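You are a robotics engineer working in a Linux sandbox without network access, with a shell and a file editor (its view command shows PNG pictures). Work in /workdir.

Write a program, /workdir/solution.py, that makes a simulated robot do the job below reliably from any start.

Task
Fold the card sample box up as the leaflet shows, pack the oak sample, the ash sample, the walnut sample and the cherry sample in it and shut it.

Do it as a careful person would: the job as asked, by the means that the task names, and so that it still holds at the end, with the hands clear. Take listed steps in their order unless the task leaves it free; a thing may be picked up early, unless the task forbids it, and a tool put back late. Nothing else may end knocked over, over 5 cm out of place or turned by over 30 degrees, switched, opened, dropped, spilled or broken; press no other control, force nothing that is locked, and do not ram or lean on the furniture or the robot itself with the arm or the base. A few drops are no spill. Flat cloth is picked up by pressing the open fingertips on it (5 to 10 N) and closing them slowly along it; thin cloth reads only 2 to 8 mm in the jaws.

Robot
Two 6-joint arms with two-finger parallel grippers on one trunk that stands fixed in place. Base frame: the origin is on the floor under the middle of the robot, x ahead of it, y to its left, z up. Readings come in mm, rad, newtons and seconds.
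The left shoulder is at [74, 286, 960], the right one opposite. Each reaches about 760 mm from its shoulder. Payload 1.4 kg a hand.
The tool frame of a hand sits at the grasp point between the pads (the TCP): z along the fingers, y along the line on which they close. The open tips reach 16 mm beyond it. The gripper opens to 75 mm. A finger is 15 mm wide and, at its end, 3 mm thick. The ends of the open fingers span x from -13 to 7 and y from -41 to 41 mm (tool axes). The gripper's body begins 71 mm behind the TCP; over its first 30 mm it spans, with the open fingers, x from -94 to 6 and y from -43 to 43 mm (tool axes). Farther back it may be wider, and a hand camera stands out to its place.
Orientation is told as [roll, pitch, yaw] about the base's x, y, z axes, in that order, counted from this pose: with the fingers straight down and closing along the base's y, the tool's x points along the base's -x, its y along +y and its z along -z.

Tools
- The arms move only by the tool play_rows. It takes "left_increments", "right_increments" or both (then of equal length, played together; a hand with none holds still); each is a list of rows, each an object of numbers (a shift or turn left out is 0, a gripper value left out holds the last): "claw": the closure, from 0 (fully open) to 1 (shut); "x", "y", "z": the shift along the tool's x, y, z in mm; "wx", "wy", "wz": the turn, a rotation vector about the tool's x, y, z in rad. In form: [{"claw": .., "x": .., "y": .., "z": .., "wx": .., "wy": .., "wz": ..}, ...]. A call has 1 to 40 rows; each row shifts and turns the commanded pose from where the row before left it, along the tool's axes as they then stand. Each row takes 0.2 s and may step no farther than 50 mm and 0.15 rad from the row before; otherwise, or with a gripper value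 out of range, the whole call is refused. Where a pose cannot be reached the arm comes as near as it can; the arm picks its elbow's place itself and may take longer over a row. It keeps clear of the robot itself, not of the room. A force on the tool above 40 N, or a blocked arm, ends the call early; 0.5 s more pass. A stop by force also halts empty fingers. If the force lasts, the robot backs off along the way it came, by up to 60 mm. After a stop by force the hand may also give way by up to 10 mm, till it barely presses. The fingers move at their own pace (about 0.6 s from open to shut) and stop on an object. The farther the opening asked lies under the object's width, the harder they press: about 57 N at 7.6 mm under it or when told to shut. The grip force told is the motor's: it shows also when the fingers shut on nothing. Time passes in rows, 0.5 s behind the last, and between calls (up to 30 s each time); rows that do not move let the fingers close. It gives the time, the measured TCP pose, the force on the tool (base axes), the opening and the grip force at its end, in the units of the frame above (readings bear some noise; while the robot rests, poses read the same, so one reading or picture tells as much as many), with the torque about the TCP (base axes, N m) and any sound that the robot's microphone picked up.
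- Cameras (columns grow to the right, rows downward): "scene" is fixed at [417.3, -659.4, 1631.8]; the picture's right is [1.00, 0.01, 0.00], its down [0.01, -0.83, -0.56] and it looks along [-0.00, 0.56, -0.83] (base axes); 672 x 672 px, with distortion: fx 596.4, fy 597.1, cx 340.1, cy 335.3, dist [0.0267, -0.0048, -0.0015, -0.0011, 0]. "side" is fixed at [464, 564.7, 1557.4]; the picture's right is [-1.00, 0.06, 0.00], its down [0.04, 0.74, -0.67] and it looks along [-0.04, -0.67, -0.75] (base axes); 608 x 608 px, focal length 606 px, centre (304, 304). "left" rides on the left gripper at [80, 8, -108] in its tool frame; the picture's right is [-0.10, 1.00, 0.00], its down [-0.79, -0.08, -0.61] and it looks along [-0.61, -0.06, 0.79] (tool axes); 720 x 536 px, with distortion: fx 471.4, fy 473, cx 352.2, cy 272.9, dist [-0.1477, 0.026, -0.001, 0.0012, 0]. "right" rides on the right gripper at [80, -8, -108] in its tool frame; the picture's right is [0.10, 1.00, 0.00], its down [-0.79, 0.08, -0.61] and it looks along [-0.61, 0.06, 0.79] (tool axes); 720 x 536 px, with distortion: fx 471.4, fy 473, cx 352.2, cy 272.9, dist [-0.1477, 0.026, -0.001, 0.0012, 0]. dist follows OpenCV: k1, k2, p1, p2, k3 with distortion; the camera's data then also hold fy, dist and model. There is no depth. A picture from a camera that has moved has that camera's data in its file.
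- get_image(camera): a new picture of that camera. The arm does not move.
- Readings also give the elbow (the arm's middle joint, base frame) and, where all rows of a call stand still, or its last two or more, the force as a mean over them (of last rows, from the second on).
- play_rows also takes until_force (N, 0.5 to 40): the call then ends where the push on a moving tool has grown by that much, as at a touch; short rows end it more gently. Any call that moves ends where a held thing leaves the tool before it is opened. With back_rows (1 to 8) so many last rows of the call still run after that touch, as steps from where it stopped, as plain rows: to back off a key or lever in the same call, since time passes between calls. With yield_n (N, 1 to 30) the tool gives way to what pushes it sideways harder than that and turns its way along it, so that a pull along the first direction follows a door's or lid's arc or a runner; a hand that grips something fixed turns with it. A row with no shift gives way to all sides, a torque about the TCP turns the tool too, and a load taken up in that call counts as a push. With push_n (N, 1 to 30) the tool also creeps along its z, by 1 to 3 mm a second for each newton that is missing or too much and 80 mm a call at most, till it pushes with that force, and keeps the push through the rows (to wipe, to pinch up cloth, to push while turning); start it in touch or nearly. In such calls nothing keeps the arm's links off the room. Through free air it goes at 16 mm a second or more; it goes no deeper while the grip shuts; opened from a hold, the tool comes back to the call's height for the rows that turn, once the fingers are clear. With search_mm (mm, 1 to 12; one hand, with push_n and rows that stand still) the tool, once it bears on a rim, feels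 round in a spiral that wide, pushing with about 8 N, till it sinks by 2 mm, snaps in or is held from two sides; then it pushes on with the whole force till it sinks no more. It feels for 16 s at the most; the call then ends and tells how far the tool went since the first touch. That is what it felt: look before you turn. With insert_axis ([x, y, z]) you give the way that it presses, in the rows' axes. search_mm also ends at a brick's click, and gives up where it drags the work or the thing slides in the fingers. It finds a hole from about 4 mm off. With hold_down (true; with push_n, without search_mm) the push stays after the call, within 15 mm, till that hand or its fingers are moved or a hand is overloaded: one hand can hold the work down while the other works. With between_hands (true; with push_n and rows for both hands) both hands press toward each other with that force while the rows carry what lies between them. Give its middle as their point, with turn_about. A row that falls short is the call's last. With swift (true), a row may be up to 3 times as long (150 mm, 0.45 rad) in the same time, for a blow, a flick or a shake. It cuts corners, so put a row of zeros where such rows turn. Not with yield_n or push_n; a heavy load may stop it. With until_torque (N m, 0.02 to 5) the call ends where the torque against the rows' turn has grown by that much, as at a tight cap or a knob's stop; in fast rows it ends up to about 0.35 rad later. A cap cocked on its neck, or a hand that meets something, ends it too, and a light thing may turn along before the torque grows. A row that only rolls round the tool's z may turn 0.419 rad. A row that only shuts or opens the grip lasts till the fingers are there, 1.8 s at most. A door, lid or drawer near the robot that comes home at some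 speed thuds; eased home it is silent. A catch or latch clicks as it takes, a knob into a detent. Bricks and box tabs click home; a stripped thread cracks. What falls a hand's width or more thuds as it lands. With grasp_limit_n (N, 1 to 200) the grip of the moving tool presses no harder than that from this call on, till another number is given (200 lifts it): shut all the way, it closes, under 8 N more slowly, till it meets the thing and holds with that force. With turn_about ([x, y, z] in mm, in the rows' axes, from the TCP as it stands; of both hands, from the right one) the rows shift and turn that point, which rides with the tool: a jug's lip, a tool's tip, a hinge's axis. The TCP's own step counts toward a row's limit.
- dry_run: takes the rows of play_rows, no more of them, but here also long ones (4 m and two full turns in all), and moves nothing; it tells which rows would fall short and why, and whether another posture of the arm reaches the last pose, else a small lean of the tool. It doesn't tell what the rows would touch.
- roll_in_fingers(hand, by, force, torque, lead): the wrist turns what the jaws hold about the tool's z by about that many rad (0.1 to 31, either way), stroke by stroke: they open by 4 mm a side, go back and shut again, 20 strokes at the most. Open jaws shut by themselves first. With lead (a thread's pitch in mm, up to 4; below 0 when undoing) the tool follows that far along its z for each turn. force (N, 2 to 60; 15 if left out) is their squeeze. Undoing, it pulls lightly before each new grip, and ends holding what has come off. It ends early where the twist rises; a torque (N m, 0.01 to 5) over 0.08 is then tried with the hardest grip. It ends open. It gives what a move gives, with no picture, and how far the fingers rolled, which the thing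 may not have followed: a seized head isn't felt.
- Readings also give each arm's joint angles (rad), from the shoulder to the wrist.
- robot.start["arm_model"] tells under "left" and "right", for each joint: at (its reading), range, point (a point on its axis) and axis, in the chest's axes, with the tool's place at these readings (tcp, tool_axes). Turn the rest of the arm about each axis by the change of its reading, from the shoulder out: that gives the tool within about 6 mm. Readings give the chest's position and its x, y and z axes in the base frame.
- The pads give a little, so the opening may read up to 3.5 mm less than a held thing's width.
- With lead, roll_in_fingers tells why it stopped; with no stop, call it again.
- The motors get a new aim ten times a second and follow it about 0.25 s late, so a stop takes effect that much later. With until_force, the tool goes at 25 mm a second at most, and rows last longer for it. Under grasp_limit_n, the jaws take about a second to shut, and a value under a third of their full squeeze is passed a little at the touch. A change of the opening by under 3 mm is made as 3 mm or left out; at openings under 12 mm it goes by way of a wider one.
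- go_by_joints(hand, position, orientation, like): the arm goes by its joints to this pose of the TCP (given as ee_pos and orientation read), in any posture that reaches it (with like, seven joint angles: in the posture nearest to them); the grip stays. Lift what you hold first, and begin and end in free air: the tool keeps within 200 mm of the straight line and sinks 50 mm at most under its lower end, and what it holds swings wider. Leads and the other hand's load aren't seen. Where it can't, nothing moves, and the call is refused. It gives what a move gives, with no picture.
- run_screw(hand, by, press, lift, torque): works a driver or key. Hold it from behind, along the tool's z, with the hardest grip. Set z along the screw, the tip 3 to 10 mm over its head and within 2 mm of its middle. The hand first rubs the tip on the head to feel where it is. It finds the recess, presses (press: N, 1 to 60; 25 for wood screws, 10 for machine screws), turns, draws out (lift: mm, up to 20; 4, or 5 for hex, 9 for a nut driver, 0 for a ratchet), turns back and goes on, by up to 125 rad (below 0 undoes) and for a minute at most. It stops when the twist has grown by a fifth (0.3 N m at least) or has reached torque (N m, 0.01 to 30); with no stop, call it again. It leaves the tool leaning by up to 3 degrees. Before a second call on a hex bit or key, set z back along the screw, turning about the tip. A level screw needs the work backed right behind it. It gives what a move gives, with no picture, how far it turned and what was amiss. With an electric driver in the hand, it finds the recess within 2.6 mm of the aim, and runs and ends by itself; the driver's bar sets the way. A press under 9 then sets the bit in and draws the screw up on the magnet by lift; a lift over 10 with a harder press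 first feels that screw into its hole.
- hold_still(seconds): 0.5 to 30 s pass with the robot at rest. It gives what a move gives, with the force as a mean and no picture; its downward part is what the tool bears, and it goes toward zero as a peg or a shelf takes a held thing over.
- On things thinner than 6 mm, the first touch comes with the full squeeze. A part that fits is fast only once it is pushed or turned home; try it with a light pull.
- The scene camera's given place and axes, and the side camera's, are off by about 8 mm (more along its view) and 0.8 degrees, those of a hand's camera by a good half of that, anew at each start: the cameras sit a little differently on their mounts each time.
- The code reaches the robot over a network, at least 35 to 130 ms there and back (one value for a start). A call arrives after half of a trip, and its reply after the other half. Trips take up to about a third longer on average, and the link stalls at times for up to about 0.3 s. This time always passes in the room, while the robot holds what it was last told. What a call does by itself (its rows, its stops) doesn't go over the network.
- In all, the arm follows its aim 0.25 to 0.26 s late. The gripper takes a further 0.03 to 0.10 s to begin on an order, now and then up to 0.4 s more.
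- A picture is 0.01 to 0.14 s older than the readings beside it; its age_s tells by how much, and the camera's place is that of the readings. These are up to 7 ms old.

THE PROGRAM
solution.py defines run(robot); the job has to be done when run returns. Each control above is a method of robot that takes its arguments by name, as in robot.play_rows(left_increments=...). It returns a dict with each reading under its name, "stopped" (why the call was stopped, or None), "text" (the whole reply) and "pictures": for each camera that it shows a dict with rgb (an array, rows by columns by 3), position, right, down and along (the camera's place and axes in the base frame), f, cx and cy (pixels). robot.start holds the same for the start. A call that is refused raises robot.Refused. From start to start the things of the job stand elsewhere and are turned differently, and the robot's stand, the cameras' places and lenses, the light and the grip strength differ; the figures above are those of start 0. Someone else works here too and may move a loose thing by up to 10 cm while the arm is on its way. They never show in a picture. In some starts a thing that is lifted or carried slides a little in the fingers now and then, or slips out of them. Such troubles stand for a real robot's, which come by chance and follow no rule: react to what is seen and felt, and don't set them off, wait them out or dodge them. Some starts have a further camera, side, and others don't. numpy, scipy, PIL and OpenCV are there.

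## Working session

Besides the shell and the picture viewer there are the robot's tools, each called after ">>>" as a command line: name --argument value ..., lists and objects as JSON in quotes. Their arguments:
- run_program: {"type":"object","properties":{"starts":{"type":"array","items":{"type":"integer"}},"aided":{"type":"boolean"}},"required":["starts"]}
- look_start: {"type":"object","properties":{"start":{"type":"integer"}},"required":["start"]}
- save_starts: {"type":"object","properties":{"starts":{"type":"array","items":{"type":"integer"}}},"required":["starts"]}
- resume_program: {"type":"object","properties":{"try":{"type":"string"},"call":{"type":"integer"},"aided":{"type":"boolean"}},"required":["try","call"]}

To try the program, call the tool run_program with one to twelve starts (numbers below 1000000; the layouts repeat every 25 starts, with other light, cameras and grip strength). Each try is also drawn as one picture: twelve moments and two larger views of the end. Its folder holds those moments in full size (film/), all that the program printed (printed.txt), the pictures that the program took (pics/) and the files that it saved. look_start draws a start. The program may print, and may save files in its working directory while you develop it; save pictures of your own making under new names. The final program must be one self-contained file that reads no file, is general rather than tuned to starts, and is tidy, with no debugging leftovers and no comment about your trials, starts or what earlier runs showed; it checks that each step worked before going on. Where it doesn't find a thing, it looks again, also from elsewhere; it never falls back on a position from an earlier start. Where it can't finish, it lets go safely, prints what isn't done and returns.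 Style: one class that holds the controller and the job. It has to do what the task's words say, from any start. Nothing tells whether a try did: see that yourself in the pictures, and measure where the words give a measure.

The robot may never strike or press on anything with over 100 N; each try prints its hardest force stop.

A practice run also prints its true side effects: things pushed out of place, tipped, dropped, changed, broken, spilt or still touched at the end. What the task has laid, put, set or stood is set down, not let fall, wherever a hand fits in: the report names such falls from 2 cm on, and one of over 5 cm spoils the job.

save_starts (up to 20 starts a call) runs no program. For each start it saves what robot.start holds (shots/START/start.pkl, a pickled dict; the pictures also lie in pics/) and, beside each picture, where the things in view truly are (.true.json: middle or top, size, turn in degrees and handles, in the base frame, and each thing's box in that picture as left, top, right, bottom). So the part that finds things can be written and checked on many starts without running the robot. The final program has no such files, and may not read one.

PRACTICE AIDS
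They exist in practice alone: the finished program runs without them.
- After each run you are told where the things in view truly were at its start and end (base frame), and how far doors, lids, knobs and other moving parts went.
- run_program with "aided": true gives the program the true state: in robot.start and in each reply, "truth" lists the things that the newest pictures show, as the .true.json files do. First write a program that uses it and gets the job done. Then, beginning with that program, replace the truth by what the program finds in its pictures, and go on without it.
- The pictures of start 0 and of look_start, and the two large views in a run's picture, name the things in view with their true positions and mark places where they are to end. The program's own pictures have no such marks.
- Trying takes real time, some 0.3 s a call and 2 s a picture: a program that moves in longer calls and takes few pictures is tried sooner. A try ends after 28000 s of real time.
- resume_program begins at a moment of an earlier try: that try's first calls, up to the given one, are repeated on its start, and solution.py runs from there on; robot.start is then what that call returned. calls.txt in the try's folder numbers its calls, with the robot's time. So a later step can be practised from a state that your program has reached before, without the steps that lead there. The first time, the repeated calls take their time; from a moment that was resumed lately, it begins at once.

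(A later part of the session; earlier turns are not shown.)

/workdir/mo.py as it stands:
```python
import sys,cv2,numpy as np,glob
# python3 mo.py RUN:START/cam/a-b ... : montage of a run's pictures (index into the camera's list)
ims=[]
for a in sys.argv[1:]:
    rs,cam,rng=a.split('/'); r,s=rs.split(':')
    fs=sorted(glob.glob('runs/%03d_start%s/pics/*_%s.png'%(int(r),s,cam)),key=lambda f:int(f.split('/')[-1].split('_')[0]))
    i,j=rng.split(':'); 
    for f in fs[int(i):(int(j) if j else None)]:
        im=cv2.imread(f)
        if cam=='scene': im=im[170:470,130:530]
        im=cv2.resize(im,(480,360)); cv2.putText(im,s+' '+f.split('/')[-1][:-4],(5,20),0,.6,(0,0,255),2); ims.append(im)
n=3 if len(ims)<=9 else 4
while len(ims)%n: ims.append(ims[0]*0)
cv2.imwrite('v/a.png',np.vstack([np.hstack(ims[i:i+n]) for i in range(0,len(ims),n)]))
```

View /workdir/v/a.png

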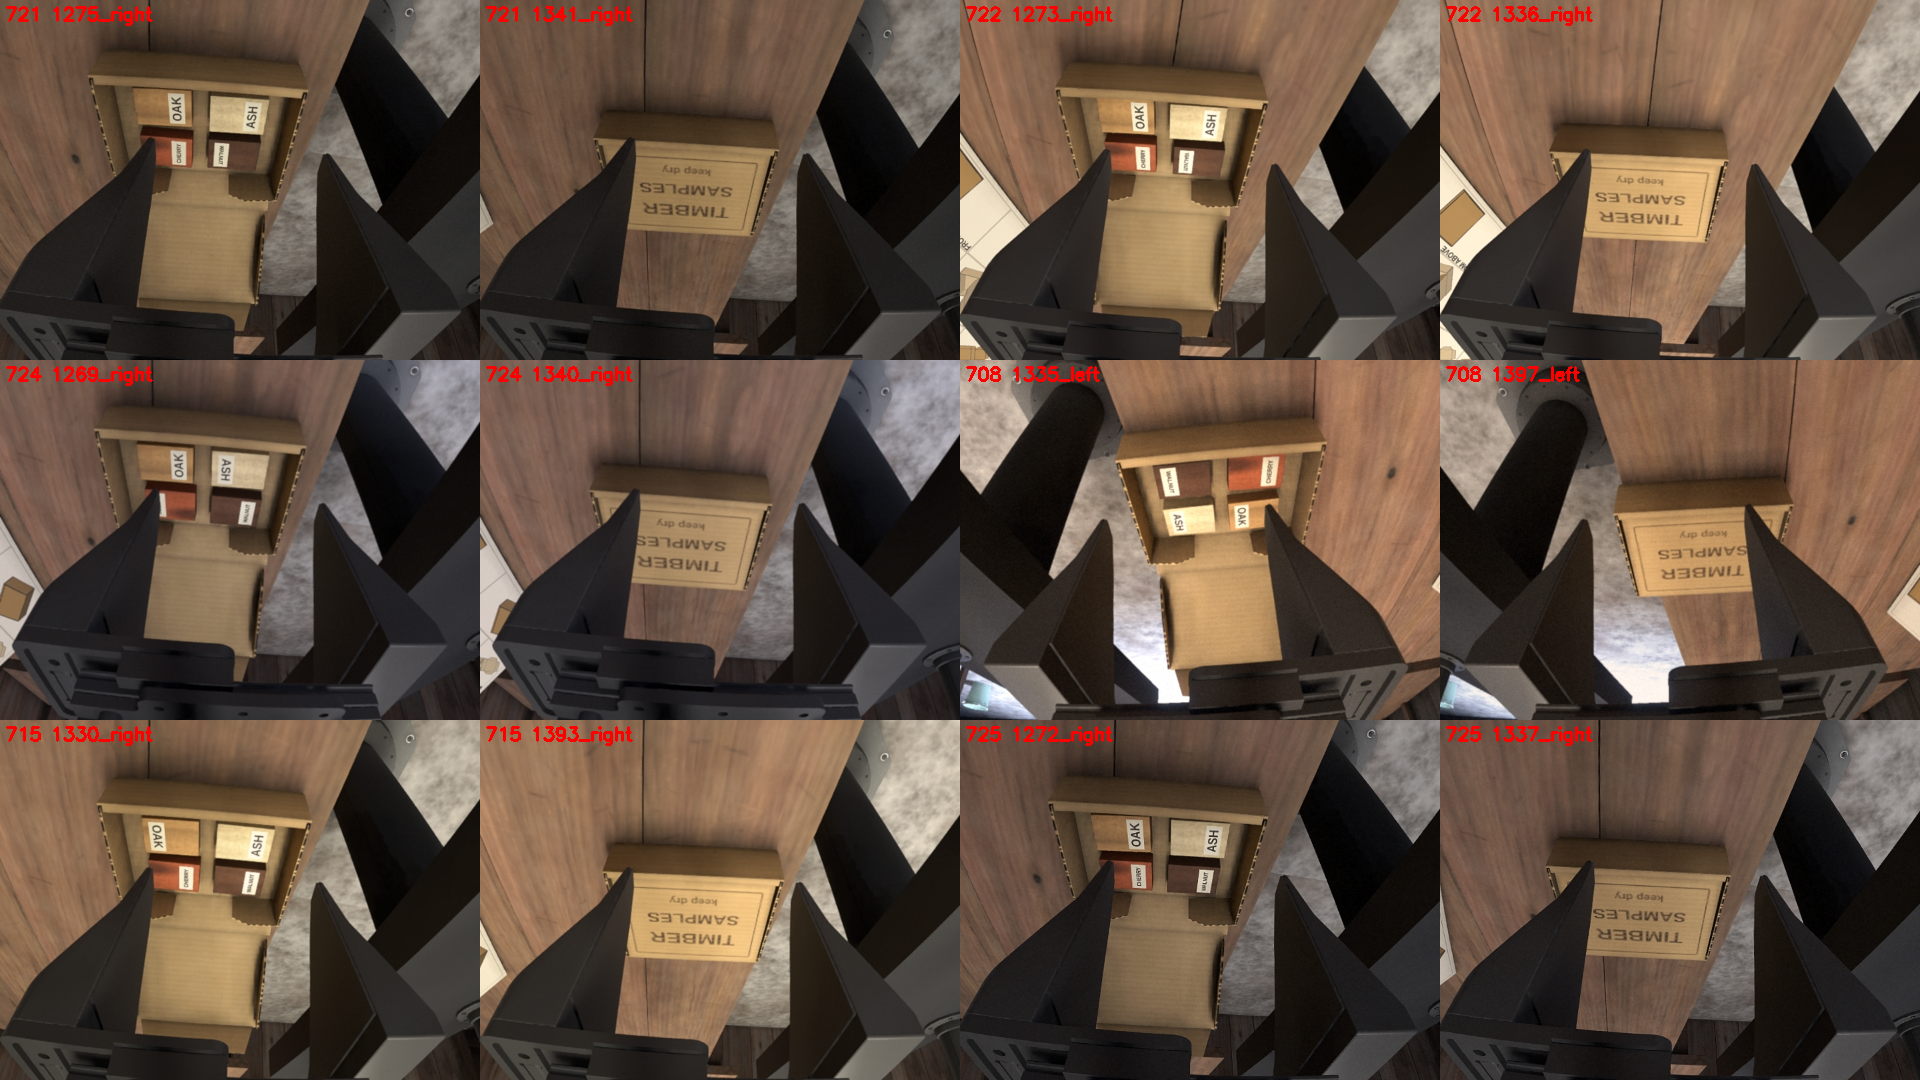

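>>> run_program --starts '[701,702,703,704,705,709,711]'

```text
start 701: the program ran to its end; ended at 2152 s after 1374 calls; force stops 0; side effects: none; picture: runs/097_start701/film.png
truly, at the start (base frame, mm): card sample box middle [467.0, 1.0, 741.0], turned -1.0 degrees; oak sample middle [578.0, -382.0, 748.0], turned 118.0 degrees; card sample box inside top [467.0, 3.0, 743.0], turned -1.0 degrees; ash sample middle [425.0, -283.0, 748.0], turned -22.0 degrees; walnut sample middle [309.0, 160.0, 748.0], turned -68.0 degrees; cherry sample middle [510.0, 429.0, 748.0], turned 1.0 degrees; card sample box left lid wing middle [363.0, 201.0, 741.0], turned to 0.0 degrees (shut 90.0, open 0.0); card sample box left back ear middle [352.0, 102.0, 741.0], turned to 0.0 degrees (shut 90.0, open 0.0); card sample box lid middle [468.0, 197.0, 741.0], turned to 0.0 degrees (shut 90.0, open 0.0); card sample box back wall middle [467.0, 102.0, 741.0], turned to -0.0 degrees (shut 90.0, open 0.0); card sample box lid flap middle [469.0, 288.0, 741.0], turned to 0.0 degrees (shut 90.0, open 0.0); card sample box left side middle [351.0, 2.0, 741.0], turned to 0.0 degrees (shut 90.0, open 0.0); card sample box left front ear middle [350.0, -101.0, 741.0], turned to -0.0 degrees (shut 90.0, open 0.0); card sample box right lid wing middle [574.0, 199.0, 741.0], turned to 0.0 degrees (shut 90.0, open 0.0); card sample box right back ear middle [583.0, 100.0, 741.0], turned to 0.0 degrees (shut 90.0, open 0.0); card sample box inner wall middle [465.0, -154.0, 741.0], turned to 0.0 degrees (shut 90.0, open 0.0)
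truly, at the end (base frame, mm): card sample box middle [393.0, -101.0, 741.0], turned 4.0 degrees; card sample box inside top [393.0, -100.0, 743.0], turned 4.0 degrees; card sample box wall top middle [397.0, -175.0, 790.0], turned to 89.4 degrees (shut 90.0, open 0.0); card sample box front wall middle [398.0, -178.0, 766.0], turned to 89.4 degrees (shut 90.0, open 0.0); card sample box inner wall middle [397.0, -171.0, 766.0], turned to 89.8 degrees (shut 90.0, open 0.0); card sample box lid flap middle [397.0, -166.0, 763.0], turned to 84.6 degrees (shut 90.0, open 0.0); card sample box lid middle [392.0, -94.0, 786.0], turned to 95.1 degrees (shut 90.0, open 0.0); card sample box left side middle [301.0, -107.0, 766.0], turned to 89.7 degrees (shut 90.0, open 0.0); card sample box left lid wing middle [306.0, -102.0, 768.0], turned to 92.5 degrees (shut 90.0, open 0.0); card sample box back wall middle [388.0, -24.0, 766.0], turned to 87.6 degrees (shut 90.0, open 0.0); card sample box right lid wing middle [477.0, -91.0, 768.0], turned to 95.8 degrees (shut 90.0, open 0.0); card sample box right side middle [484.0, -95.0, 766.0], turned to 89.7 degrees (shut 90.0, open 0.0); sample box leaflet middle [772.0, 116.0, 873.0], turned -88.0 degrees
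truly, parts that move: card sample box left lid wing turns from 90 (shut) to 0 (open) degrees: 0 at the start, 0 to 167.7 on the way, 92.5 at the end; card sample box left back ear turns from 90 (shut) to 0 (open) degrees: 0 at the start, -28.5 to 162.2 on the way, 89.5 at the end; card sample box lid turns from 90 (shut) to 0 (open) degrees: 0 at the start, -2.6 to 95.1 on the way, 95.1 at the end; card sample box back wall turns from 90 (shut) to 0 (open) degrees: -0 at the start, -0 to 90.5 on the way, 87.6 at the end; card sample box lid flap turns from 90 (shut) to 0 (open) degrees: 0 at the start, 0 to 110.2 on the way, 84.6 at the end; card sample box left side turns from 90 (shut) to 0 (open) degrees: 0 at the start, 0 to 147.2 on the way, 89.7 at the end; card sample box left front ear turns from 90 (shut) to 0 (open) degrees: -0 at the start, -28.5 to 160.8 on the way, 89.6 at the end; card sample box right lid wing turns from 90 (shut) to 0 (open) degrees: 0 at the start, 0 to 170.5 on the way, 95.8 at the end
Stopped while packing the oak sample: the oak sample is not in the jaws
The box is folded, packed and shut.

start 702: the program ran to its end; ended at 2249 s after 1383 calls; force stops 0; side effects: none; picture: runs/097_start702/film.png
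truly, at the start (base frame, mm): card sample box middle [457.0, -10.0, 741.0], turned 10.0 degrees; oak sample middle [637.0, -257.0, 748.0], turned 111.0 degrees; card sample box inside top [457.0, -9.0, 743.0], turned 10.0 degrees; ash sample middle [428.0, -258.0, 748.0], turned 161.0 degrees; walnut sample middle [479.0, 378.0, 748.0], turned 49.0 degrees; cherry sample middle [379.0, 437.0, 748.0], turned 38.0 degrees; card sample box left front ear middle [362.0, -131.0, 741.0], turned to -0.0 degrees (shut 90.0, open 0.0); card sample box left side middle [343.0, -30.0, 741.0], turned to 0.0 degrees (shut 90.0, open 0.0); card sample box front wall middle [475.0, -109.0, 741.0], turned to -0.0 degrees (shut 90.0, open 0.0); card sample box left back ear middle [326.0, 68.0, 741.0], turned to 0.0 degrees (shut 90.0, open 0.0); card sample box wall top middle [480.0, -136.0, 741.0], turned to -0.0 degrees (shut 90.0, open 0.0); card sample box left lid wing middle [319.0, 168.0, 741.0], turned to 0.0 degrees (shut 90.0, open 0.0); card sample box inner wall middle [485.0, -163.0, 741.0], turned to 0.0 degrees (shut 90.0, open 0.0); card sample box lid middle [423.0, 183.0, 741.0], turned to 0.0 degrees (shut 90.0, open 0.0); card sample box back wall middle [440.0, 89.0, 741.0], turned to -0.0 degrees (shut 90.0, open 0.0); card sample box lid flap middle [407.0, 273.0, 741.0], turned to 0.0 degrees (shut 90.0, open 0.0)
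truly, at the end (base frame, mm): card sample box middle [398.0, -109.0, 741.0], turned 4.0 degrees; card sample box wall top middle [403.0, -182.0, 790.0], turned to 88.1 degrees (shut 90.0, open 0.0); card sample box front wall middle [403.0, -185.0, 766.0], turned to 89.4 degrees (shut 90.0, open 0.0); card sample box inner wall middle [403.0, -178.0, 766.0], turned to 91.1 degrees (shut 90.0, open 0.0); card sample box lid middle [397.0, -102.0, 786.0], turned to 94.9 degrees (shut 90.0, open 0.0); card sample box left side middle [307.0, -115.0, 766.0], turned to 89.7 degrees (shut 90.0, open 0.0); card sample box left lid wing middle [312.0, -110.0, 768.0], turned to 93.1 degrees (shut 90.0, open 0.0); card sample box back wall middle [393.0, -31.0, 766.0], turned to 87.5 degrees (shut 90.0, open 0.0); card sample box right side middle [489.0, -102.0, 766.0], turned to 89.7 degrees (shut 90.0, open 0.0)
truly, parts that move: card sample box left front ear turns from 90 (shut) to 0 (open) degrees: -0 at the start, -37.6 to 160.2 on the way, 89.6 at the end; card sample box left side turns from 90 (shut) to 0 (open) degrees: 0 at the start, 0 to 149.4 on the way, 89.7 at the end; card sample box front wall turns from 90 (shut) to 0 (open) degrees: -0 at the start, -0.1 to 90.6 on the way, 89.4 at the end; card sample box left back ear turns from 90 (shut) to 0 (open) degrees: 0 at the start, -37.6 to 159.8 on the way, 89.4 at the end; card sample box wall top turns from 90 (shut) to 0 (open) degrees: -0 at the start, -0.5 to 89.2 on the way, 88.1 at the end; card sample box left lid wing turns from 90 (shut) to 0 (open) degrees: 0 at the start, 0 to 166.8 on the way, 93.1 at the end; card sample box inner wall turns from 90 (shut) to 0 (open) degrees: 0 at the start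, 0 to 127.3 on the way, 91.1 at the end; card sample box lid turns from 90 (shut) to 0 (open) degrees: 0 at the start, -2.3 to 94.9 on the way, 94.9 at the end
The box is folded, packed and shut.

start 703: the program ran to its end; ended at 2208 s after 1330 calls; force stops 0; side effects: none; picture: runs/097_start703/film.png
truly, at the start (base frame, mm): card sample box middle [392.0, -55.0, 741.0], turned 15.0 degrees; oak sample middle [589.0, -384.0, 748.0], turned 150.0 degrees; card sample box inside top [392.0, -53.0, 743.0], turned 15.0 degrees; ash sample middle [473.0, -299.0, 748.0], turned 1.0 degrees; walnut sample middle [297.0, 332.0, 748.0], turned -18.0 degrees; cherry sample middle [521.0, 434.0, 748.0], turned 94.0 degrees; card sample box lid middle [343.0, 135.0, 741.0], turned to -0.0 degrees (shut 90.0, open 0.0); card sample box left lid wing middle [240.0, 111.0, 741.0], turned to 0.0 degrees (shut 90.0, open 0.0); card sample box lid flap middle [320.0, 223.0, 741.0], turned to 0.0 degrees (shut 90.0, open 0.0); card sample box back wall middle [367.0, 43.0, 741.0], turned to -0.0 degrees (shut 90.0, open 0.0); card sample box left back ear middle [255.0, 13.0, 741.0], turned to 0.0 degrees (shut 90.0, open 0.0); card sample box right lid wing middle [444.0, 165.0, 741.0], turned to 0.0 degrees (shut 90.0, open 0.0); card sample box right back ear middle [479.0, 72.0, 741.0], turned to 0.0 degrees (shut 90.0, open 0.0); card sample box left side middle [281.0, -84.0, 741.0], turned to 0.0 degrees (shut 90.0, open 0.0); card sample box right side middle [504.0, -25.0, 741.0], turned to 0.0 degrees (shut 90.0, open 0.0); card sample box front wall middle [418.0, -152.0, 741.0], turned to -0.0 degrees (shut 90.0, open 0.0)
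truly, at the end (base frame, mm): card sample box middle [391.0, -99.0, 741.0], turned 3.0 degrees; card sample box wall top middle [395.0, -173.0, 790.0], turned to 88.0 degrees (shut 90.0, open 0.0); card sample box front wall middle [395.0, -176.0, 766.0], turned to 89.4 degrees (shut 90.0, open 0.0); card sample box inner wall middle [395.0, -169.0, 766.0], turned to 91.2 degrees (shut 90.0, open 0.0); card sample box lid middle [390.0, -92.0, 786.0], turned to 95.1 degrees (shut 90.0, open 0.0); card sample box left side middle [299.0, -105.0, 766.0], turned to 89.7 degrees (shut 90.0, open 0.0); card sample box left lid wing middle [305.0, -100.0, 768.0], turned to 96.2 degrees (shut 90.0, open 0.0); card sample box back wall middle [386.0, -22.0, 766.0], turned to 87.6 degrees (shut 90.0, open 0.0); card sample box right side middle [482.0, -94.0, 766.0], turned to 89.7 degrees (shut 90.0, open 0.0); sample box leaflet middle [798.0, -160.0, 873.0], turned -93.0 degrees
truly, parts that move: card sample box lid turns from 90 (shut) to 0 (open) degrees: -0 at the start, -2.7 to 95.1 on the way, 95.1 at the end; card sample box left lid wing turns from 90 (shut) to 0 (open) degrees: 0 at the start, 0 to 171.8 on the way, 96.2 at the end; card sample box lid flap turns from 90 (shut) to 0 (open) degrees: 0 at the start, 0 to 112.5 on the way, 84.6 at the end; card sample box back wall turns from 90 (shut) to 0 (open) degrees: -0 at the start, -0 to 90.5 on the way, 87.6 at the end; card sample box left back ear turns from 90 (shut) to 0 (open) degrees: 0 at the start, -29.1 to 157.5 on the way, 89.5 at the end; card sample box right lid wing turns from 90 (shut) to 0 (open) degrees: 0 at the start, 0 to 172 on the way, 95.6 at the end; card sample box right back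 ear turns from 90 (shut) to 0 (open) degrees: 0 at the start, -18.1 to 159.4 on the way, 89.5 at the end; card sample box left side turns from 90 (shut) to 0 (open) degrees: 0 at the start, 0 to 147.3 on the way, 89.7 at the end
The box is folded, packed and shut.

start 704: the program ran to its end; ended at 2099 s after 1276 calls; force stops 0; side effects: none; picture: runs/097_start704/film.png
truly, at the start (base frame, mm): card sample box middle [487.0, 102.0, 741.0], turned 168.0 degrees; oak sample middle [598.0, -271.0, 748.0], turned 45.0 degrees; card sample box inside top [486.0, 100.0, 743.0], turned 168.0 degrees; ash sample middle [300.0, -210.0, 748.0], turned 28.0 degrees; walnut sample middle [392.0, 334.0, 748.0], turned 158.0 degrees; cherry sample middle [515.0, 566.0, 748.0], turned -171.0 degrees; card sample box right lid wing middle [342.0, -71.0, 741.0], turned to 0.0 degrees (shut 90.0, open 0.0); card sample box right back ear middle [353.0, 28.0, 741.0], turned to 0.0 degrees (shut 90.0, open 0.0); card sample box right front ear middle [395.0, 226.0, 741.0], turned to -0.0 degrees (shut 90.0, open 0.0); card sample box right side middle [373.0, 126.0, 741.0], turned to 0.0 degrees (shut 90.0, open 0.0); card sample box lid middle [445.0, -90.0, 741.0], turned to 0.0 degrees (shut 90.0, open 0.0); card sample box back wall middle [465.0, 3.0, 741.0], turned to -0.0 degrees (shut 90.0, open 0.0); card sample box lid flap middle [426.0, -179.0, 741.0], turned to 0.0 degrees (shut 90.0, open 0.0); card sample box front wall middle [508.0, 200.0, 741.0], turned to -0.0 degrees (shut 90.0, open 0.0); card sample box wall top middle [514.0, 227.0, 741.0], turned to -0.0 degrees (shut 90.0, open 0.0); card sample box inner wall middle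 [519.0, 253.0, 741.0], turned to 0.0 degrees (shut 90.0, open 0.0)
truly, at the end (base frame, mm): card sample box middle [399.0, 117.0, 741.0], turned 173.0 degrees; card sample box wall top middle [408.0, 190.0, 790.0], turned to 87.4 degrees (shut 90.0, open 0.0); card sample box front wall middle [409.0, 193.0, 766.0], turned to 89.4 degrees (shut 90.0, open 0.0); card sample box inner wall middle [408.0, 186.0, 766.0], turned to 91.7 degrees (shut 90.0, open 0.0); card sample box lid flap middle [407.0, 182.0, 766.0], turned to 85.5 degrees (shut 90.0, open 0.0); card sample box lid middle [398.0, 110.0, 787.0], turned to 94.2 degrees (shut 90.0, open 0.0); card sample box right lid wing middle [313.0, 123.0, 769.0], turned to 93.9 degrees (shut 90.0, open 0.0); card sample box right side middle [308.0, 129.0, 766.0], turned to 89.7 degrees (shut 90.0, open 0.0); card sample box left lid wing middle [482.0, 102.0, 769.0], turned to 97.1 degrees (shut 90.0, open 0.0); card sample box left side middle [490.0, 105.0, 766.0], turned to 89.7 degrees (shut 90.0, open 0.0); card sample box back wall middle [389.0, 40.0, 766.0], turned to 87.5 degrees (shut 90.0, open 0.0)
truly, parts that move: card sample box right lid wing turns from 90 (shut) to 0 (open) degrees: 0 at the start, 0 to 168.2 on the way, 93.9 at the end; card sample box right back ear turns from 90 (shut) to 0 (open) degrees: 0 at the start, -26.3 to 156.6 on the way, 89.4 at the end; card sample box right front ear turns from 90 (shut) to 0 (open) degrees: -0 at the start, -26.3 to 164 on the way, 89.6 at the end; card sample box right side turns from 90 (shut) to 0 (open) degrees: 0 at the start, 0 to 146 on the way, 89.7 at the end; card sample box lid turns from 90 (shut) to 0 (open) degrees: 0 at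 the start, -2.6 to 94.6 on the way, 94.2 at the end; card sample box back wall turns from 90 (shut) to 0 (open) degrees: -0 at the start, -0 to 90.5 on the way, 87.5 at the end; card sample box lid flap turns from 90 (shut) to 0 (open) degrees: 0 at the start, 0 to 113.8 on the way, 85.5 at the end; card sample box front wall turns from 90 (shut) to 0 (open) degrees: -0 at the start, -0.1 to 90.6 on the way, 89.4 at the end
The box is folded, packed and shut.

start 705: the program ran to its end; ended at 2215 s after 1385 calls; force stops 0; side effects: none; picture: runs/097_start705/film.png
truly, at the start (base frame, mm): card sample box middle [461.0, -126.0, 741.0], turned -27.0 degrees; oak sample middle [586.0, -474.0, 748.0], turned 112.0 degrees; card sample box inside top [462.0, -125.0, 743.0], turned -27.0 degrees; ash sample middle [533.0, -375.0, 748.0], turned 38.0 degrees; walnut sample middle [405.0, 203.0, 748.0], turned 171.0 degrees; cherry sample middle [630.0, 284.0, 748.0], turned -57.0 degrees; card sample box left back ear middle [403.0, 15.0, 741.0], turned to 0.0 degrees (shut 90.0, open 0.0); card sample box left side middle [358.0, -74.0, 741.0], turned to 0.0 degrees (shut 90.0, open 0.0); card sample box left lid wing middle [457.0, 99.0, 741.0], turned to 0.0 degrees (shut 90.0, open 0.0); card sample box left front ear middle [312.0, -166.0, 741.0], turned to -0.0 degrees (shut 90.0, open 0.0); card sample box back wall middle [507.0, -36.0, 741.0], turned to -0.0 degrees (shut 90.0, open 0.0); card sample box lid middle [550.0, 49.0, 741.0], turned to 0.0 degrees (shut 90.0, open 0.0); card sample box inner wall middle [392.0, -265.0, 741.0], turned to 0.0 degrees (shut 90.0, open 0.0); card sample box front wall middle [416.0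, -216.0, 741.0], turned to -0.0 degrees (shut 90.0, open 0.0); card sample box wall top middle [404.0, -241.0, 741.0], turned to -0.0 degrees (shut 90.0, open 0.0); card sample box lid flap middle [591.0, 130.0, 741.0], turned to 0.0 degrees (shut 90.0, open 0.0)
truly, at the end (base frame, mm): card sample box middle [392.0, -106.0, 741.0], turned 5.0 degrees; card sample box wall top middle [398.0, -179.0, 790.0], turned to 88.5 degrees (shut 90.0, open 0.0); card sample box front wall middle [399.0, -182.0, 766.0], turned to 89.4 degrees (shut 90.0, open 0.0); card sample box inner wall middle [398.0, -175.0, 766.0], turned to 90.6 degrees (shut 90.0, open 0.0); card sample box lid flap middle [398.0, -171.0, 764.0], turned to 85.0 degrees (shut 90.0, open 0.0); card sample box lid middle [391.0, -99.0, 787.0], turned to 94.7 degrees (shut 90.0, open 0.0); card sample box left side middle [300.0, -114.0, 766.0], turned to 89.7 degrees (shut 90.0, open 0.0); card sample box left lid wing middle [306.0, -109.0, 768.0], turned to 95.4 degrees (shut 90.0, open 0.0); card sample box back wall middle [385.0, -29.0, 766.0], turned to 87.5 degrees (shut 90.0, open 0.0); card sample box right lid wing middle [476.0, -93.0, 768.0], turned to 95.9 degrees (shut 90.0, open 0.0); card sample box right side middle [483.0, -97.0, 766.0], turned to 89.7 degrees (shut 90.0, open 0.0)
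truly, parts that move: card sample box left back ear turns from 90 (shut) to 0 (open) degrees: 0 at the start, -28.8 to 160.6 on the way, 89.4 at the end; card sample box left side turns from 90 (shut) to 0 (open) degrees: 0 at the start, 0 to 147.3 on the way, 89.7 at the end; card sample box left lid wing turns from 90 (shut) to 0 (open) degrees: 0 at the start, 0 to 172 on the way, 95.4 at the end; card sample box left front ear turns from 90 (shut) to 0 (open) degrees: -0 at the start, -28.8 to 162.2 on the way, 89.6 at the end; card sample box back wall turns from 90 (shut) to 0 (open) degrees: -0 at the start, -0 to 90.5 on the way, 87.5 at the end; card sample box lid turns from 90 (shut) to 0 (open) degrees: 0 at the start, -2.9 to 94.9 on the way, 94.7 at the end; card sample box inner wall turns from 90 (shut) to 0 (open) degrees: 0 at the start, 0 to 127.6 on the way, 90.6 at the end; card sample box front wall turns from 90 (shut) to 0 (open) degrees: -0 at the start, -0.1 to 90.6 on the way, 89.4 at the end
The box is folded, packed and shut.

start 709: the program ran to its end; ended at 2155 s after 1287 calls; force stops 0; side effects: none; picture: runs/097_start709/film.png
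truly, at the start (base frame, mm): card sample box middle [482.0, -110.0, 741.0], turned 35.0 degrees; oak sample middle [588.0, -423.0, 748.0], turned 10.0 degrees; card sample box inside top [482.0, -108.0, 743.0], turned 35.0 degrees; ash sample middle [497.0, -401.0, 748.0], turned -171.0 degrees; walnut sample middle [475.0, 310.0, 748.0], turned -111.0 degrees; cherry sample middle [527.0, 174.0, 748.0], turned 4.0 degrees; card sample box lid flap middle [319.0, 126.0, 741.0], turned to 0.0 degrees (shut 90.0, open 0.0); card sample box left front ear middle [446.0, -260.0, 741.0], turned to -0.0 degrees (shut 90.0, open 0.0); card sample box left side middle [387.0, -176.0, 741.0], turned to 0.0 degrees (shut 90.0, open 0.0); card sample box right lid wing middle [456.0, 114.0, 741.0], turned to 0.0 degrees (shut 90.0, open 0.0)
truly, at the end (base frame, mm): card sample box middle [392.0, -99.0, 741.0], turned 4.0 degrees; card sample box wall top middle [397.0, -172.0, 790.0], turned to 88.5 degrees (shut 90.0, open 0.0); card sample box front wall middle [397.0, -175.0, 766.0], turned to 89.4 degrees (shut 90.0, open 0.0); card sample box inner wall middle [397.0, -168.0, 766.0], turned to 90.7 degrees (shut 90.0, open 0.0); card sample box lid middle [391.0, -92.0, 786.0], turned to 95.0 degrees (shut 90.0, open 0.0); card sample box left side middle [300.0, -106.0, 766.0], turned to 89.7 degrees (shut 90.0, open 0.0); card sample box left lid wing middle [307.0, -100.0, 768.0], turned to 97.8 degrees (shut 90.0, open 0.0); card sample box back wall middle [386.0, -21.0, 766.0], turned to 87.6 degrees (shut 90.0, open 0.0); card sample box right side middle [483.0, -92.0, 766.0], turned to 89.7 degrees (shut 90.0, open 0.0)
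truly, parts that move: card sample box lid flap turns from 90 (shut) to 0 (open) degrees: 0 at the start, 0 to 115.5 on the way, 84.6 at the end; card sample box left front ear turns from 90 (shut) to 0 (open) degrees: -0 at the start, -32.7 to 161.3 on the way, 89.6 at the end; card sample box left side turns from 90 (shut) to 0 (open) degrees: 0 at the start, 0 to 148.2 on the way, 89.7 at the end; card sample box right lid wing turns from 90 (shut) to 0 (open) degrees: 0 at the start, 0 to 170.3 on the way, 95.3 at the end; card sample box inner wall turns from 90 (shut) to 0 (open) degrees: 0 at the start, 0 to 127.9 on the way, 90.7 at the end; card sample box wall top turns from 90 (shut) to 0 (open) degrees: -0 at the start, -0.4 to 89.4 on the way, 88.5 at the end; card sample box left back ear turns from 90 (shut) to 0 (open) degrees: 0 at the start, -32.6 to 159.4 on the way, 89.4 at the end; card sample box front wall turns from 90 (shut) to 0 (open) degrees: -0 at the start, -0.1 to 90.6 on the way, 89.4 at the end
The box is folded, packed and shut.

start 711: the program ran to its end; ended at 2257 s after 1424 calls; force stops 0; side effects: none; picture: runs/097_start711/film.png
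truly, at the start (base frame, mm): card sample box middle [400.0, -242.0, 741.0], turned 44.0 degrees; oak sample middle [332.0, -465.0, 748.0], turned 78.0 degrees; card sample box inside top [399.0, -241.0, 743.0], turned 44.0 degrees; ash sample middle [571.0, -423.0, 748.0], turned -92.0 degrees; walnut sample middle [527.0, 228.0, 748.0], turned -2.0 degrees; cherry sample middle [548.0, 124.0, 748.0], turned 29.0 degrees; card sample box left side middle [317.0, -323.0, 741.0], turned to 0.0 degrees (shut 90.0, open 0.0); card sample box left back ear middle [248.0, -251.0, 741.0], turned to 0.0 degrees (shut 90.0, open 0.0); card sample box left front ear middle [388.0, -396.0, 741.0], turned to -0.0 degrees (shut 90.0, open 0.0); card sample box back wall middle [330.0, -170.0, 741.0], turned to -0.0 degrees (shut 90.0, open 0.0); card sample box left lid wing middle [186.0, -172.0, 741.0], turned to 0.0 degrees (shut 90.0, open 0.0); card sample box front wall middle [470.0, -315.0, 741.0], turned to -0.0 degrees (shut 90.0, open 0.0); card sample box wall top middle [489.0, -335.0, 741.0], turned to -0.0 degrees (shut 90.0, open 0.0); card sample box lid middle [264.0, -101.0, 741.0], turned to -0.0 degrees (shut 90.0, open 0.0); card sample box inner wall middle [508.0, -354.0, 741.0], turned to -0.0 degrees (shut 90.0, open 0.0); card sample box right side middle [483.0, -162.0, 741.0], turned to -0.0 degrees (shut 90.0, open 0.0)
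truly, at the end (base frame, mm): card sample box middle [384.0, -107.0, 741.0], turned 4.0 degrees; card sample box wall top middle [390.0, -180.0, 790.0], turned to 88.7 degrees (shut 90.0, open 0.0); card sample box front wall middle [390.0, -183.0, 766.0], turned to 89.4 degrees (shut 90.0, open 0.0); card sample box inner wall middle [389.0, -176.0, 766.0], turned to 90.5 degrees (shut 90.0, open 0.0); card sample box left front ear middle [327.0, -185.0, 766.0], turned to 89.6 degrees (shut 90.0, open 0.0); card sample box lid middle [384.0, -100.0, 786.0], turned to 95.1 degrees (shut 90.0, open 0.0); card sample box left side middle [293.0, -114.0, 766.0], turned to 89.7 degrees (shut 90.0, open 0.0); card sample box left lid wing middle [299.0, -108.0, 768.0], turned to 95.1 degrees (shut 90.0, open 0.0); card sample box back wall middle [378.0, -29.0, 766.0], turned to 87.6 degrees (shut 90.0, open 0.0); card sample box right lid wing middle [468.0, -96.0, 768.0], turned to 97.5 degrees (shut 90.0, open 0.0); card sample box right side middle [475.0, -100.0, 766.0], turned to 89.7 degrees (shut 90.0, open 0.0); sample box leaflet middle [758.0, -191.0, 873.0], turned -94.0 degrees
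truly, parts that move: card sample box left side turns from 90 (shut) to 0 (open) degrees: 0 at the start, 0 to 146.4 on the way, 89.7 at the end; card sample box left back ear turns from 90 (shut) to 0 (open) degrees: 0 at the start, -26.9 to 156.1 on the way, 89.5 at the end; card sample box left front ear turns from 90 (shut) to 0 (open) degrees: -0 at the start, -27 to 160.8 on the way, 89.6 at the end; card sample box back wall turns from 90 (shut) to 0 (open) degrees: -0 at the start, -0 to 90.5 on the way, 87.6 at the end; card sample box left lid wing turns from 90 (shut) to 0 (open) degrees: 0 at the start, 0 to 170.4 on the way, 95.1 at the end; card sample box front wall turns from 90 (shut) to 0 (open) degrees: -0 at the start, -0.1 to 90.7 on the way, 89.4 at the end; card sample box wall top turns from 90 (shut) to 0 (open) degrees: -0 at the start, -0.5 to 90.2 on the way, 88.7 at the end; card sample box lid turns from 90 (shut) to 0 (open) degrees: -0 at the start, -2.6 to 95.1 on the way, 95.1 at the end
The box is folded, packed and shut.
```

```bash
cd /workdir; python3 mo.py 097:701/right/-2: 097:702/right/-2: 097:703/right/-2: 097:704/left/-2: 097:705/right/-2: 097:709/right/-2: 097:711/right/-2:; cat src/7_samples.py; ls runs/097_start701/pics | grep png | tail -60 | tr '\n' ' '
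```

```text
    # ------------------------------------------------------------------ handling the samples

    @staticmethod
    def grasp(place, turn, lean, height=0, gap=None, back=0):
        """The jaws around a sample, the camera side `turn` from its label, the fingers leaning away from that."""
        side = heading(place[2] + turn)
        point = np.r_[place[:2], TABLE + 3.5 + 6 * sin(lean) + height]
        along = -UP * cos(lean) - side * sin(lean)
        return Way(tool_pose(point - back * along, along, side), gap)

    def choose_grasp(self, hand, place, turns, leans):
        to_shoulder = self.arms[hand].points[0] - np.r_[place[:2], TABLE]
        for lean in leans:
            for turn in sorted(turns, key=lambda turn: -heading(place[2] + turn) @ to_shoulder):
                if self.reaches(hand, self.grasp(place, turn, lean), 2):
                    return turn, lean
        return None

    def hover(self, hand, wood, turns, leans):
        """Come down over a sample, following it until it lies where it is expected; give the grasp, if one reaches."""
        for _ in range(5):
            grasp = self.choose_grasp(hand, self.samples[wood], turns, leans)
            if grasp is None:
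                break
            self.travel(hand, self.grasp(self.samples[wood], *grasp, 28, 75, 55))
            if self.still_there(hand, wood, (20, 15)):
                self.move({hand: self.grasp(self.samples[wood], *grasp, 28, 75)})
                if self.still_there(hand, wood, (7, 8)):
                    return grasp
        return None

    def still_there(self, hand, wood, tolerance):
        """Look for a sample with this hand; tell whether it lies within (mm, degrees) of where it was."""
        expected = self.samples[wood]
        score, place = self.spot(self.photo(hand), wood, expected[:2], True)
        if score < 0.71:
            self.find_samples([wood])
            return False
        self.samples[wood] = place
        return size(place[:2] - expected[:2]) < tolerance[0] and abs(wrap(place[2] - expected[2])) < tolerance[1]

    def transfer(self, hand, wood, grasp, goal, floor=0):
        """Take a sample and set it down with the camera side as `goal` says."""
        place, (turn, lean) = self.samples[wood], grasp
        width, goal = SAMPLE[0 if turn % 180 else 1], goal - (0, 0, turn)

        def grips():
            return abs(self.read_gap(hand) - width) < 6

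        self.servo({hand: self.grasp(place, *grasp, 28, 75)}, settle=2)
        self.servo({hand: self.grasp(place, *grasp, 0, 75)}, step=14, limit=6)
        self.move({hand: [self.grasp(place, *grasp, 0, 0)] * 6}, grasp_limit_n=200)
        self.way_back[hand] = self.grasp(place, *grasp)
        if grips():
            self.move({hand: self.grasp(place, *grasp, 35)}, step=12)
        if grips():
            self.travel(hand, self.grasp(goal, *grasp, floor + 28))
            self.servo({hand: self.grasp(goal, *grasp, floor + 24)})
        if not grips():
            raise RuntimeError(f'the {wood} sample is not in the jaws')
        self.servo({hand: self.grasp(goal, *grasp, floor)}, step=8, settle=1)
        gap = width + (6 if floor else 16)
        del self.way_back[hand]
        self.move({hand: [self.grasp(goal, *grasp, floor, gap)] * 3 + [self.grasp(goal, *grasp, 75, gap)]})
        self.samples[wood] = np.r_[goal[:2], wrap(goal[2])]

    def room_at(self, point, places):
        """How far a point is from the ground that the box covers on its way through these places."""
        hull = cv2.convexHull(np.float32(np.concatenate([self.corners(place)[:, :2] for place in places])))
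        return -cv2.pointPolygonTest(hull, tuple(map(float, point[:2])), True)

    def sweep(self):
        return [self.toward_home(part) for part in (0, 0.5, 1)] + [self.bench]

    def set_aside(self, hand, wood):
        """Move a sample to a free spot near this hand's shoulder, clear of the box and of its working place."""
        grasp = self.hover(hand, wood, (0, 90, 180, 270), range(6, 43, 6))
        if grasp is None:
            raise RuntimeError(f'the {wood} sample is out of reach')
        shoulder, sweep, leans = self.arms[hand].points[0], self.sweep(), (grasp[1], SLOTS[hand == self.rear][1])
        others = np.array([place[:2] for other, place in self.samples.items() if other != wood])
        middle = np.array([420, 1.3 * shoulder[1]])
        spots = self.grid(middle, (90, 120), 15)[..., :2].reshape(-1, 2)
        for spot in sorted(spots, key=lambda spot: size(spot - middle)):
            goal = np.r_[spot, np.degrees(np.arctan2(*(shoulder[:2] - spot)[::-1]))]
            if (spot[0] > self.table_edge + 55 and size(others - spot).min() > 100 and self.room_at(spot, sweep) > 75
                    and all(self.reaches(hand, self.grasp(goal, 0, lean), 2) for lean in leans)):
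                self.transfer(hand, wood, grasp, goal)
                return
        raise RuntimeError(f'there is no free spot for the {wood} sample')

    def hand_for(self, wood):
        """Each hand sees to the two samples on its own side."""
        return 'left' if sorted(self.samples, key=lambda other: self.samples[other][1]).index(wood) > 1 else 'right'

    def make_room(self, wood):
        hand = self.hand_for(wood)

        def clear():
            place = self.samples[wood]
            return self.room_at(place, self.sweep()) > 45 and self.room_at(place, [self.home, self.bench]) > 65

        def check():
            self.find_samples([wood])

        self.step(f'moving the {wood} sample out of the way', clear, lambda _: self.set_aside(hand, wood), check)

    def peer(self, u):
        """A picture of the slots at this u, taken from the front, where neither lid nor fingers hide them."""
        self.travel(self.front, self.stance(u + 13, -120, *WATCH[0][2:], gap=75))
        return self.photo(self.front)

    def pack(self, hand, wood, u):
        """Set a sample on the floor of the box, its long side across, in this hand's half."""
        (v, lean), other = SLOTS[hand == self.rear], self.front if hand == self.rear else self.rear

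        def slot():
            return np.r_[carry(self.box_frame(), (u, v, 0))[:2], self.place[2] + 90 * self.mirror]

        def put_in(_):
            self.travel(other, self.lookout(other, *LOOKOUTS[0]))
            grasp = self.hover(hand, wood, (0, 180), [lean])
            if grasp is None:
                self.set_aside(hand, wood)
            else:
                self.transfer(hand, wood, grasp, slot(), CARD)

        def check():
            self.look()
            if self.label_area(self.peer(u), u, v) > 0.3:
                self.packed.add(wood)
            else:
                self.find_samples([wood])

        self.step(f'packing the {wood} sample', lambda: wood in self.packed, put_in, check, tries=6)
525_left.png 526_right.png 527_scene.png 528_side.png 563_left.png 564_right.png 565_scene.png 566_side.png 599_left.png 600_right.png 601_scene.png 602_side.png 621_left.png 622_right.png 623_scene.png 624_side.png 643_left.png 644_right.png 645_scene.png 646_side.png 670_left.png 671_right.png 672_scene.png 673_side.png 700_left.png 701_right.png 702_scene.png 703_side.png 744_left.png 745_right.png 746_scene.png 747_side.png 805_left.png 806_right.png 807_scene.png 808_side.png 827_left.png 828_right.png 829_scene.png 830_side.png 849_left.png 850_right.png 851_scene.png 852_side.png 871_left.png 872_right.png 873_scene.png 874_side.png 906_left.png 907_right.png 908_scene.png 909_side.png 946_left.png 947_right.png 948_scene.png 949_side.png 962_left.png 963_right.png 964_scene.png 965_side.png 
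```

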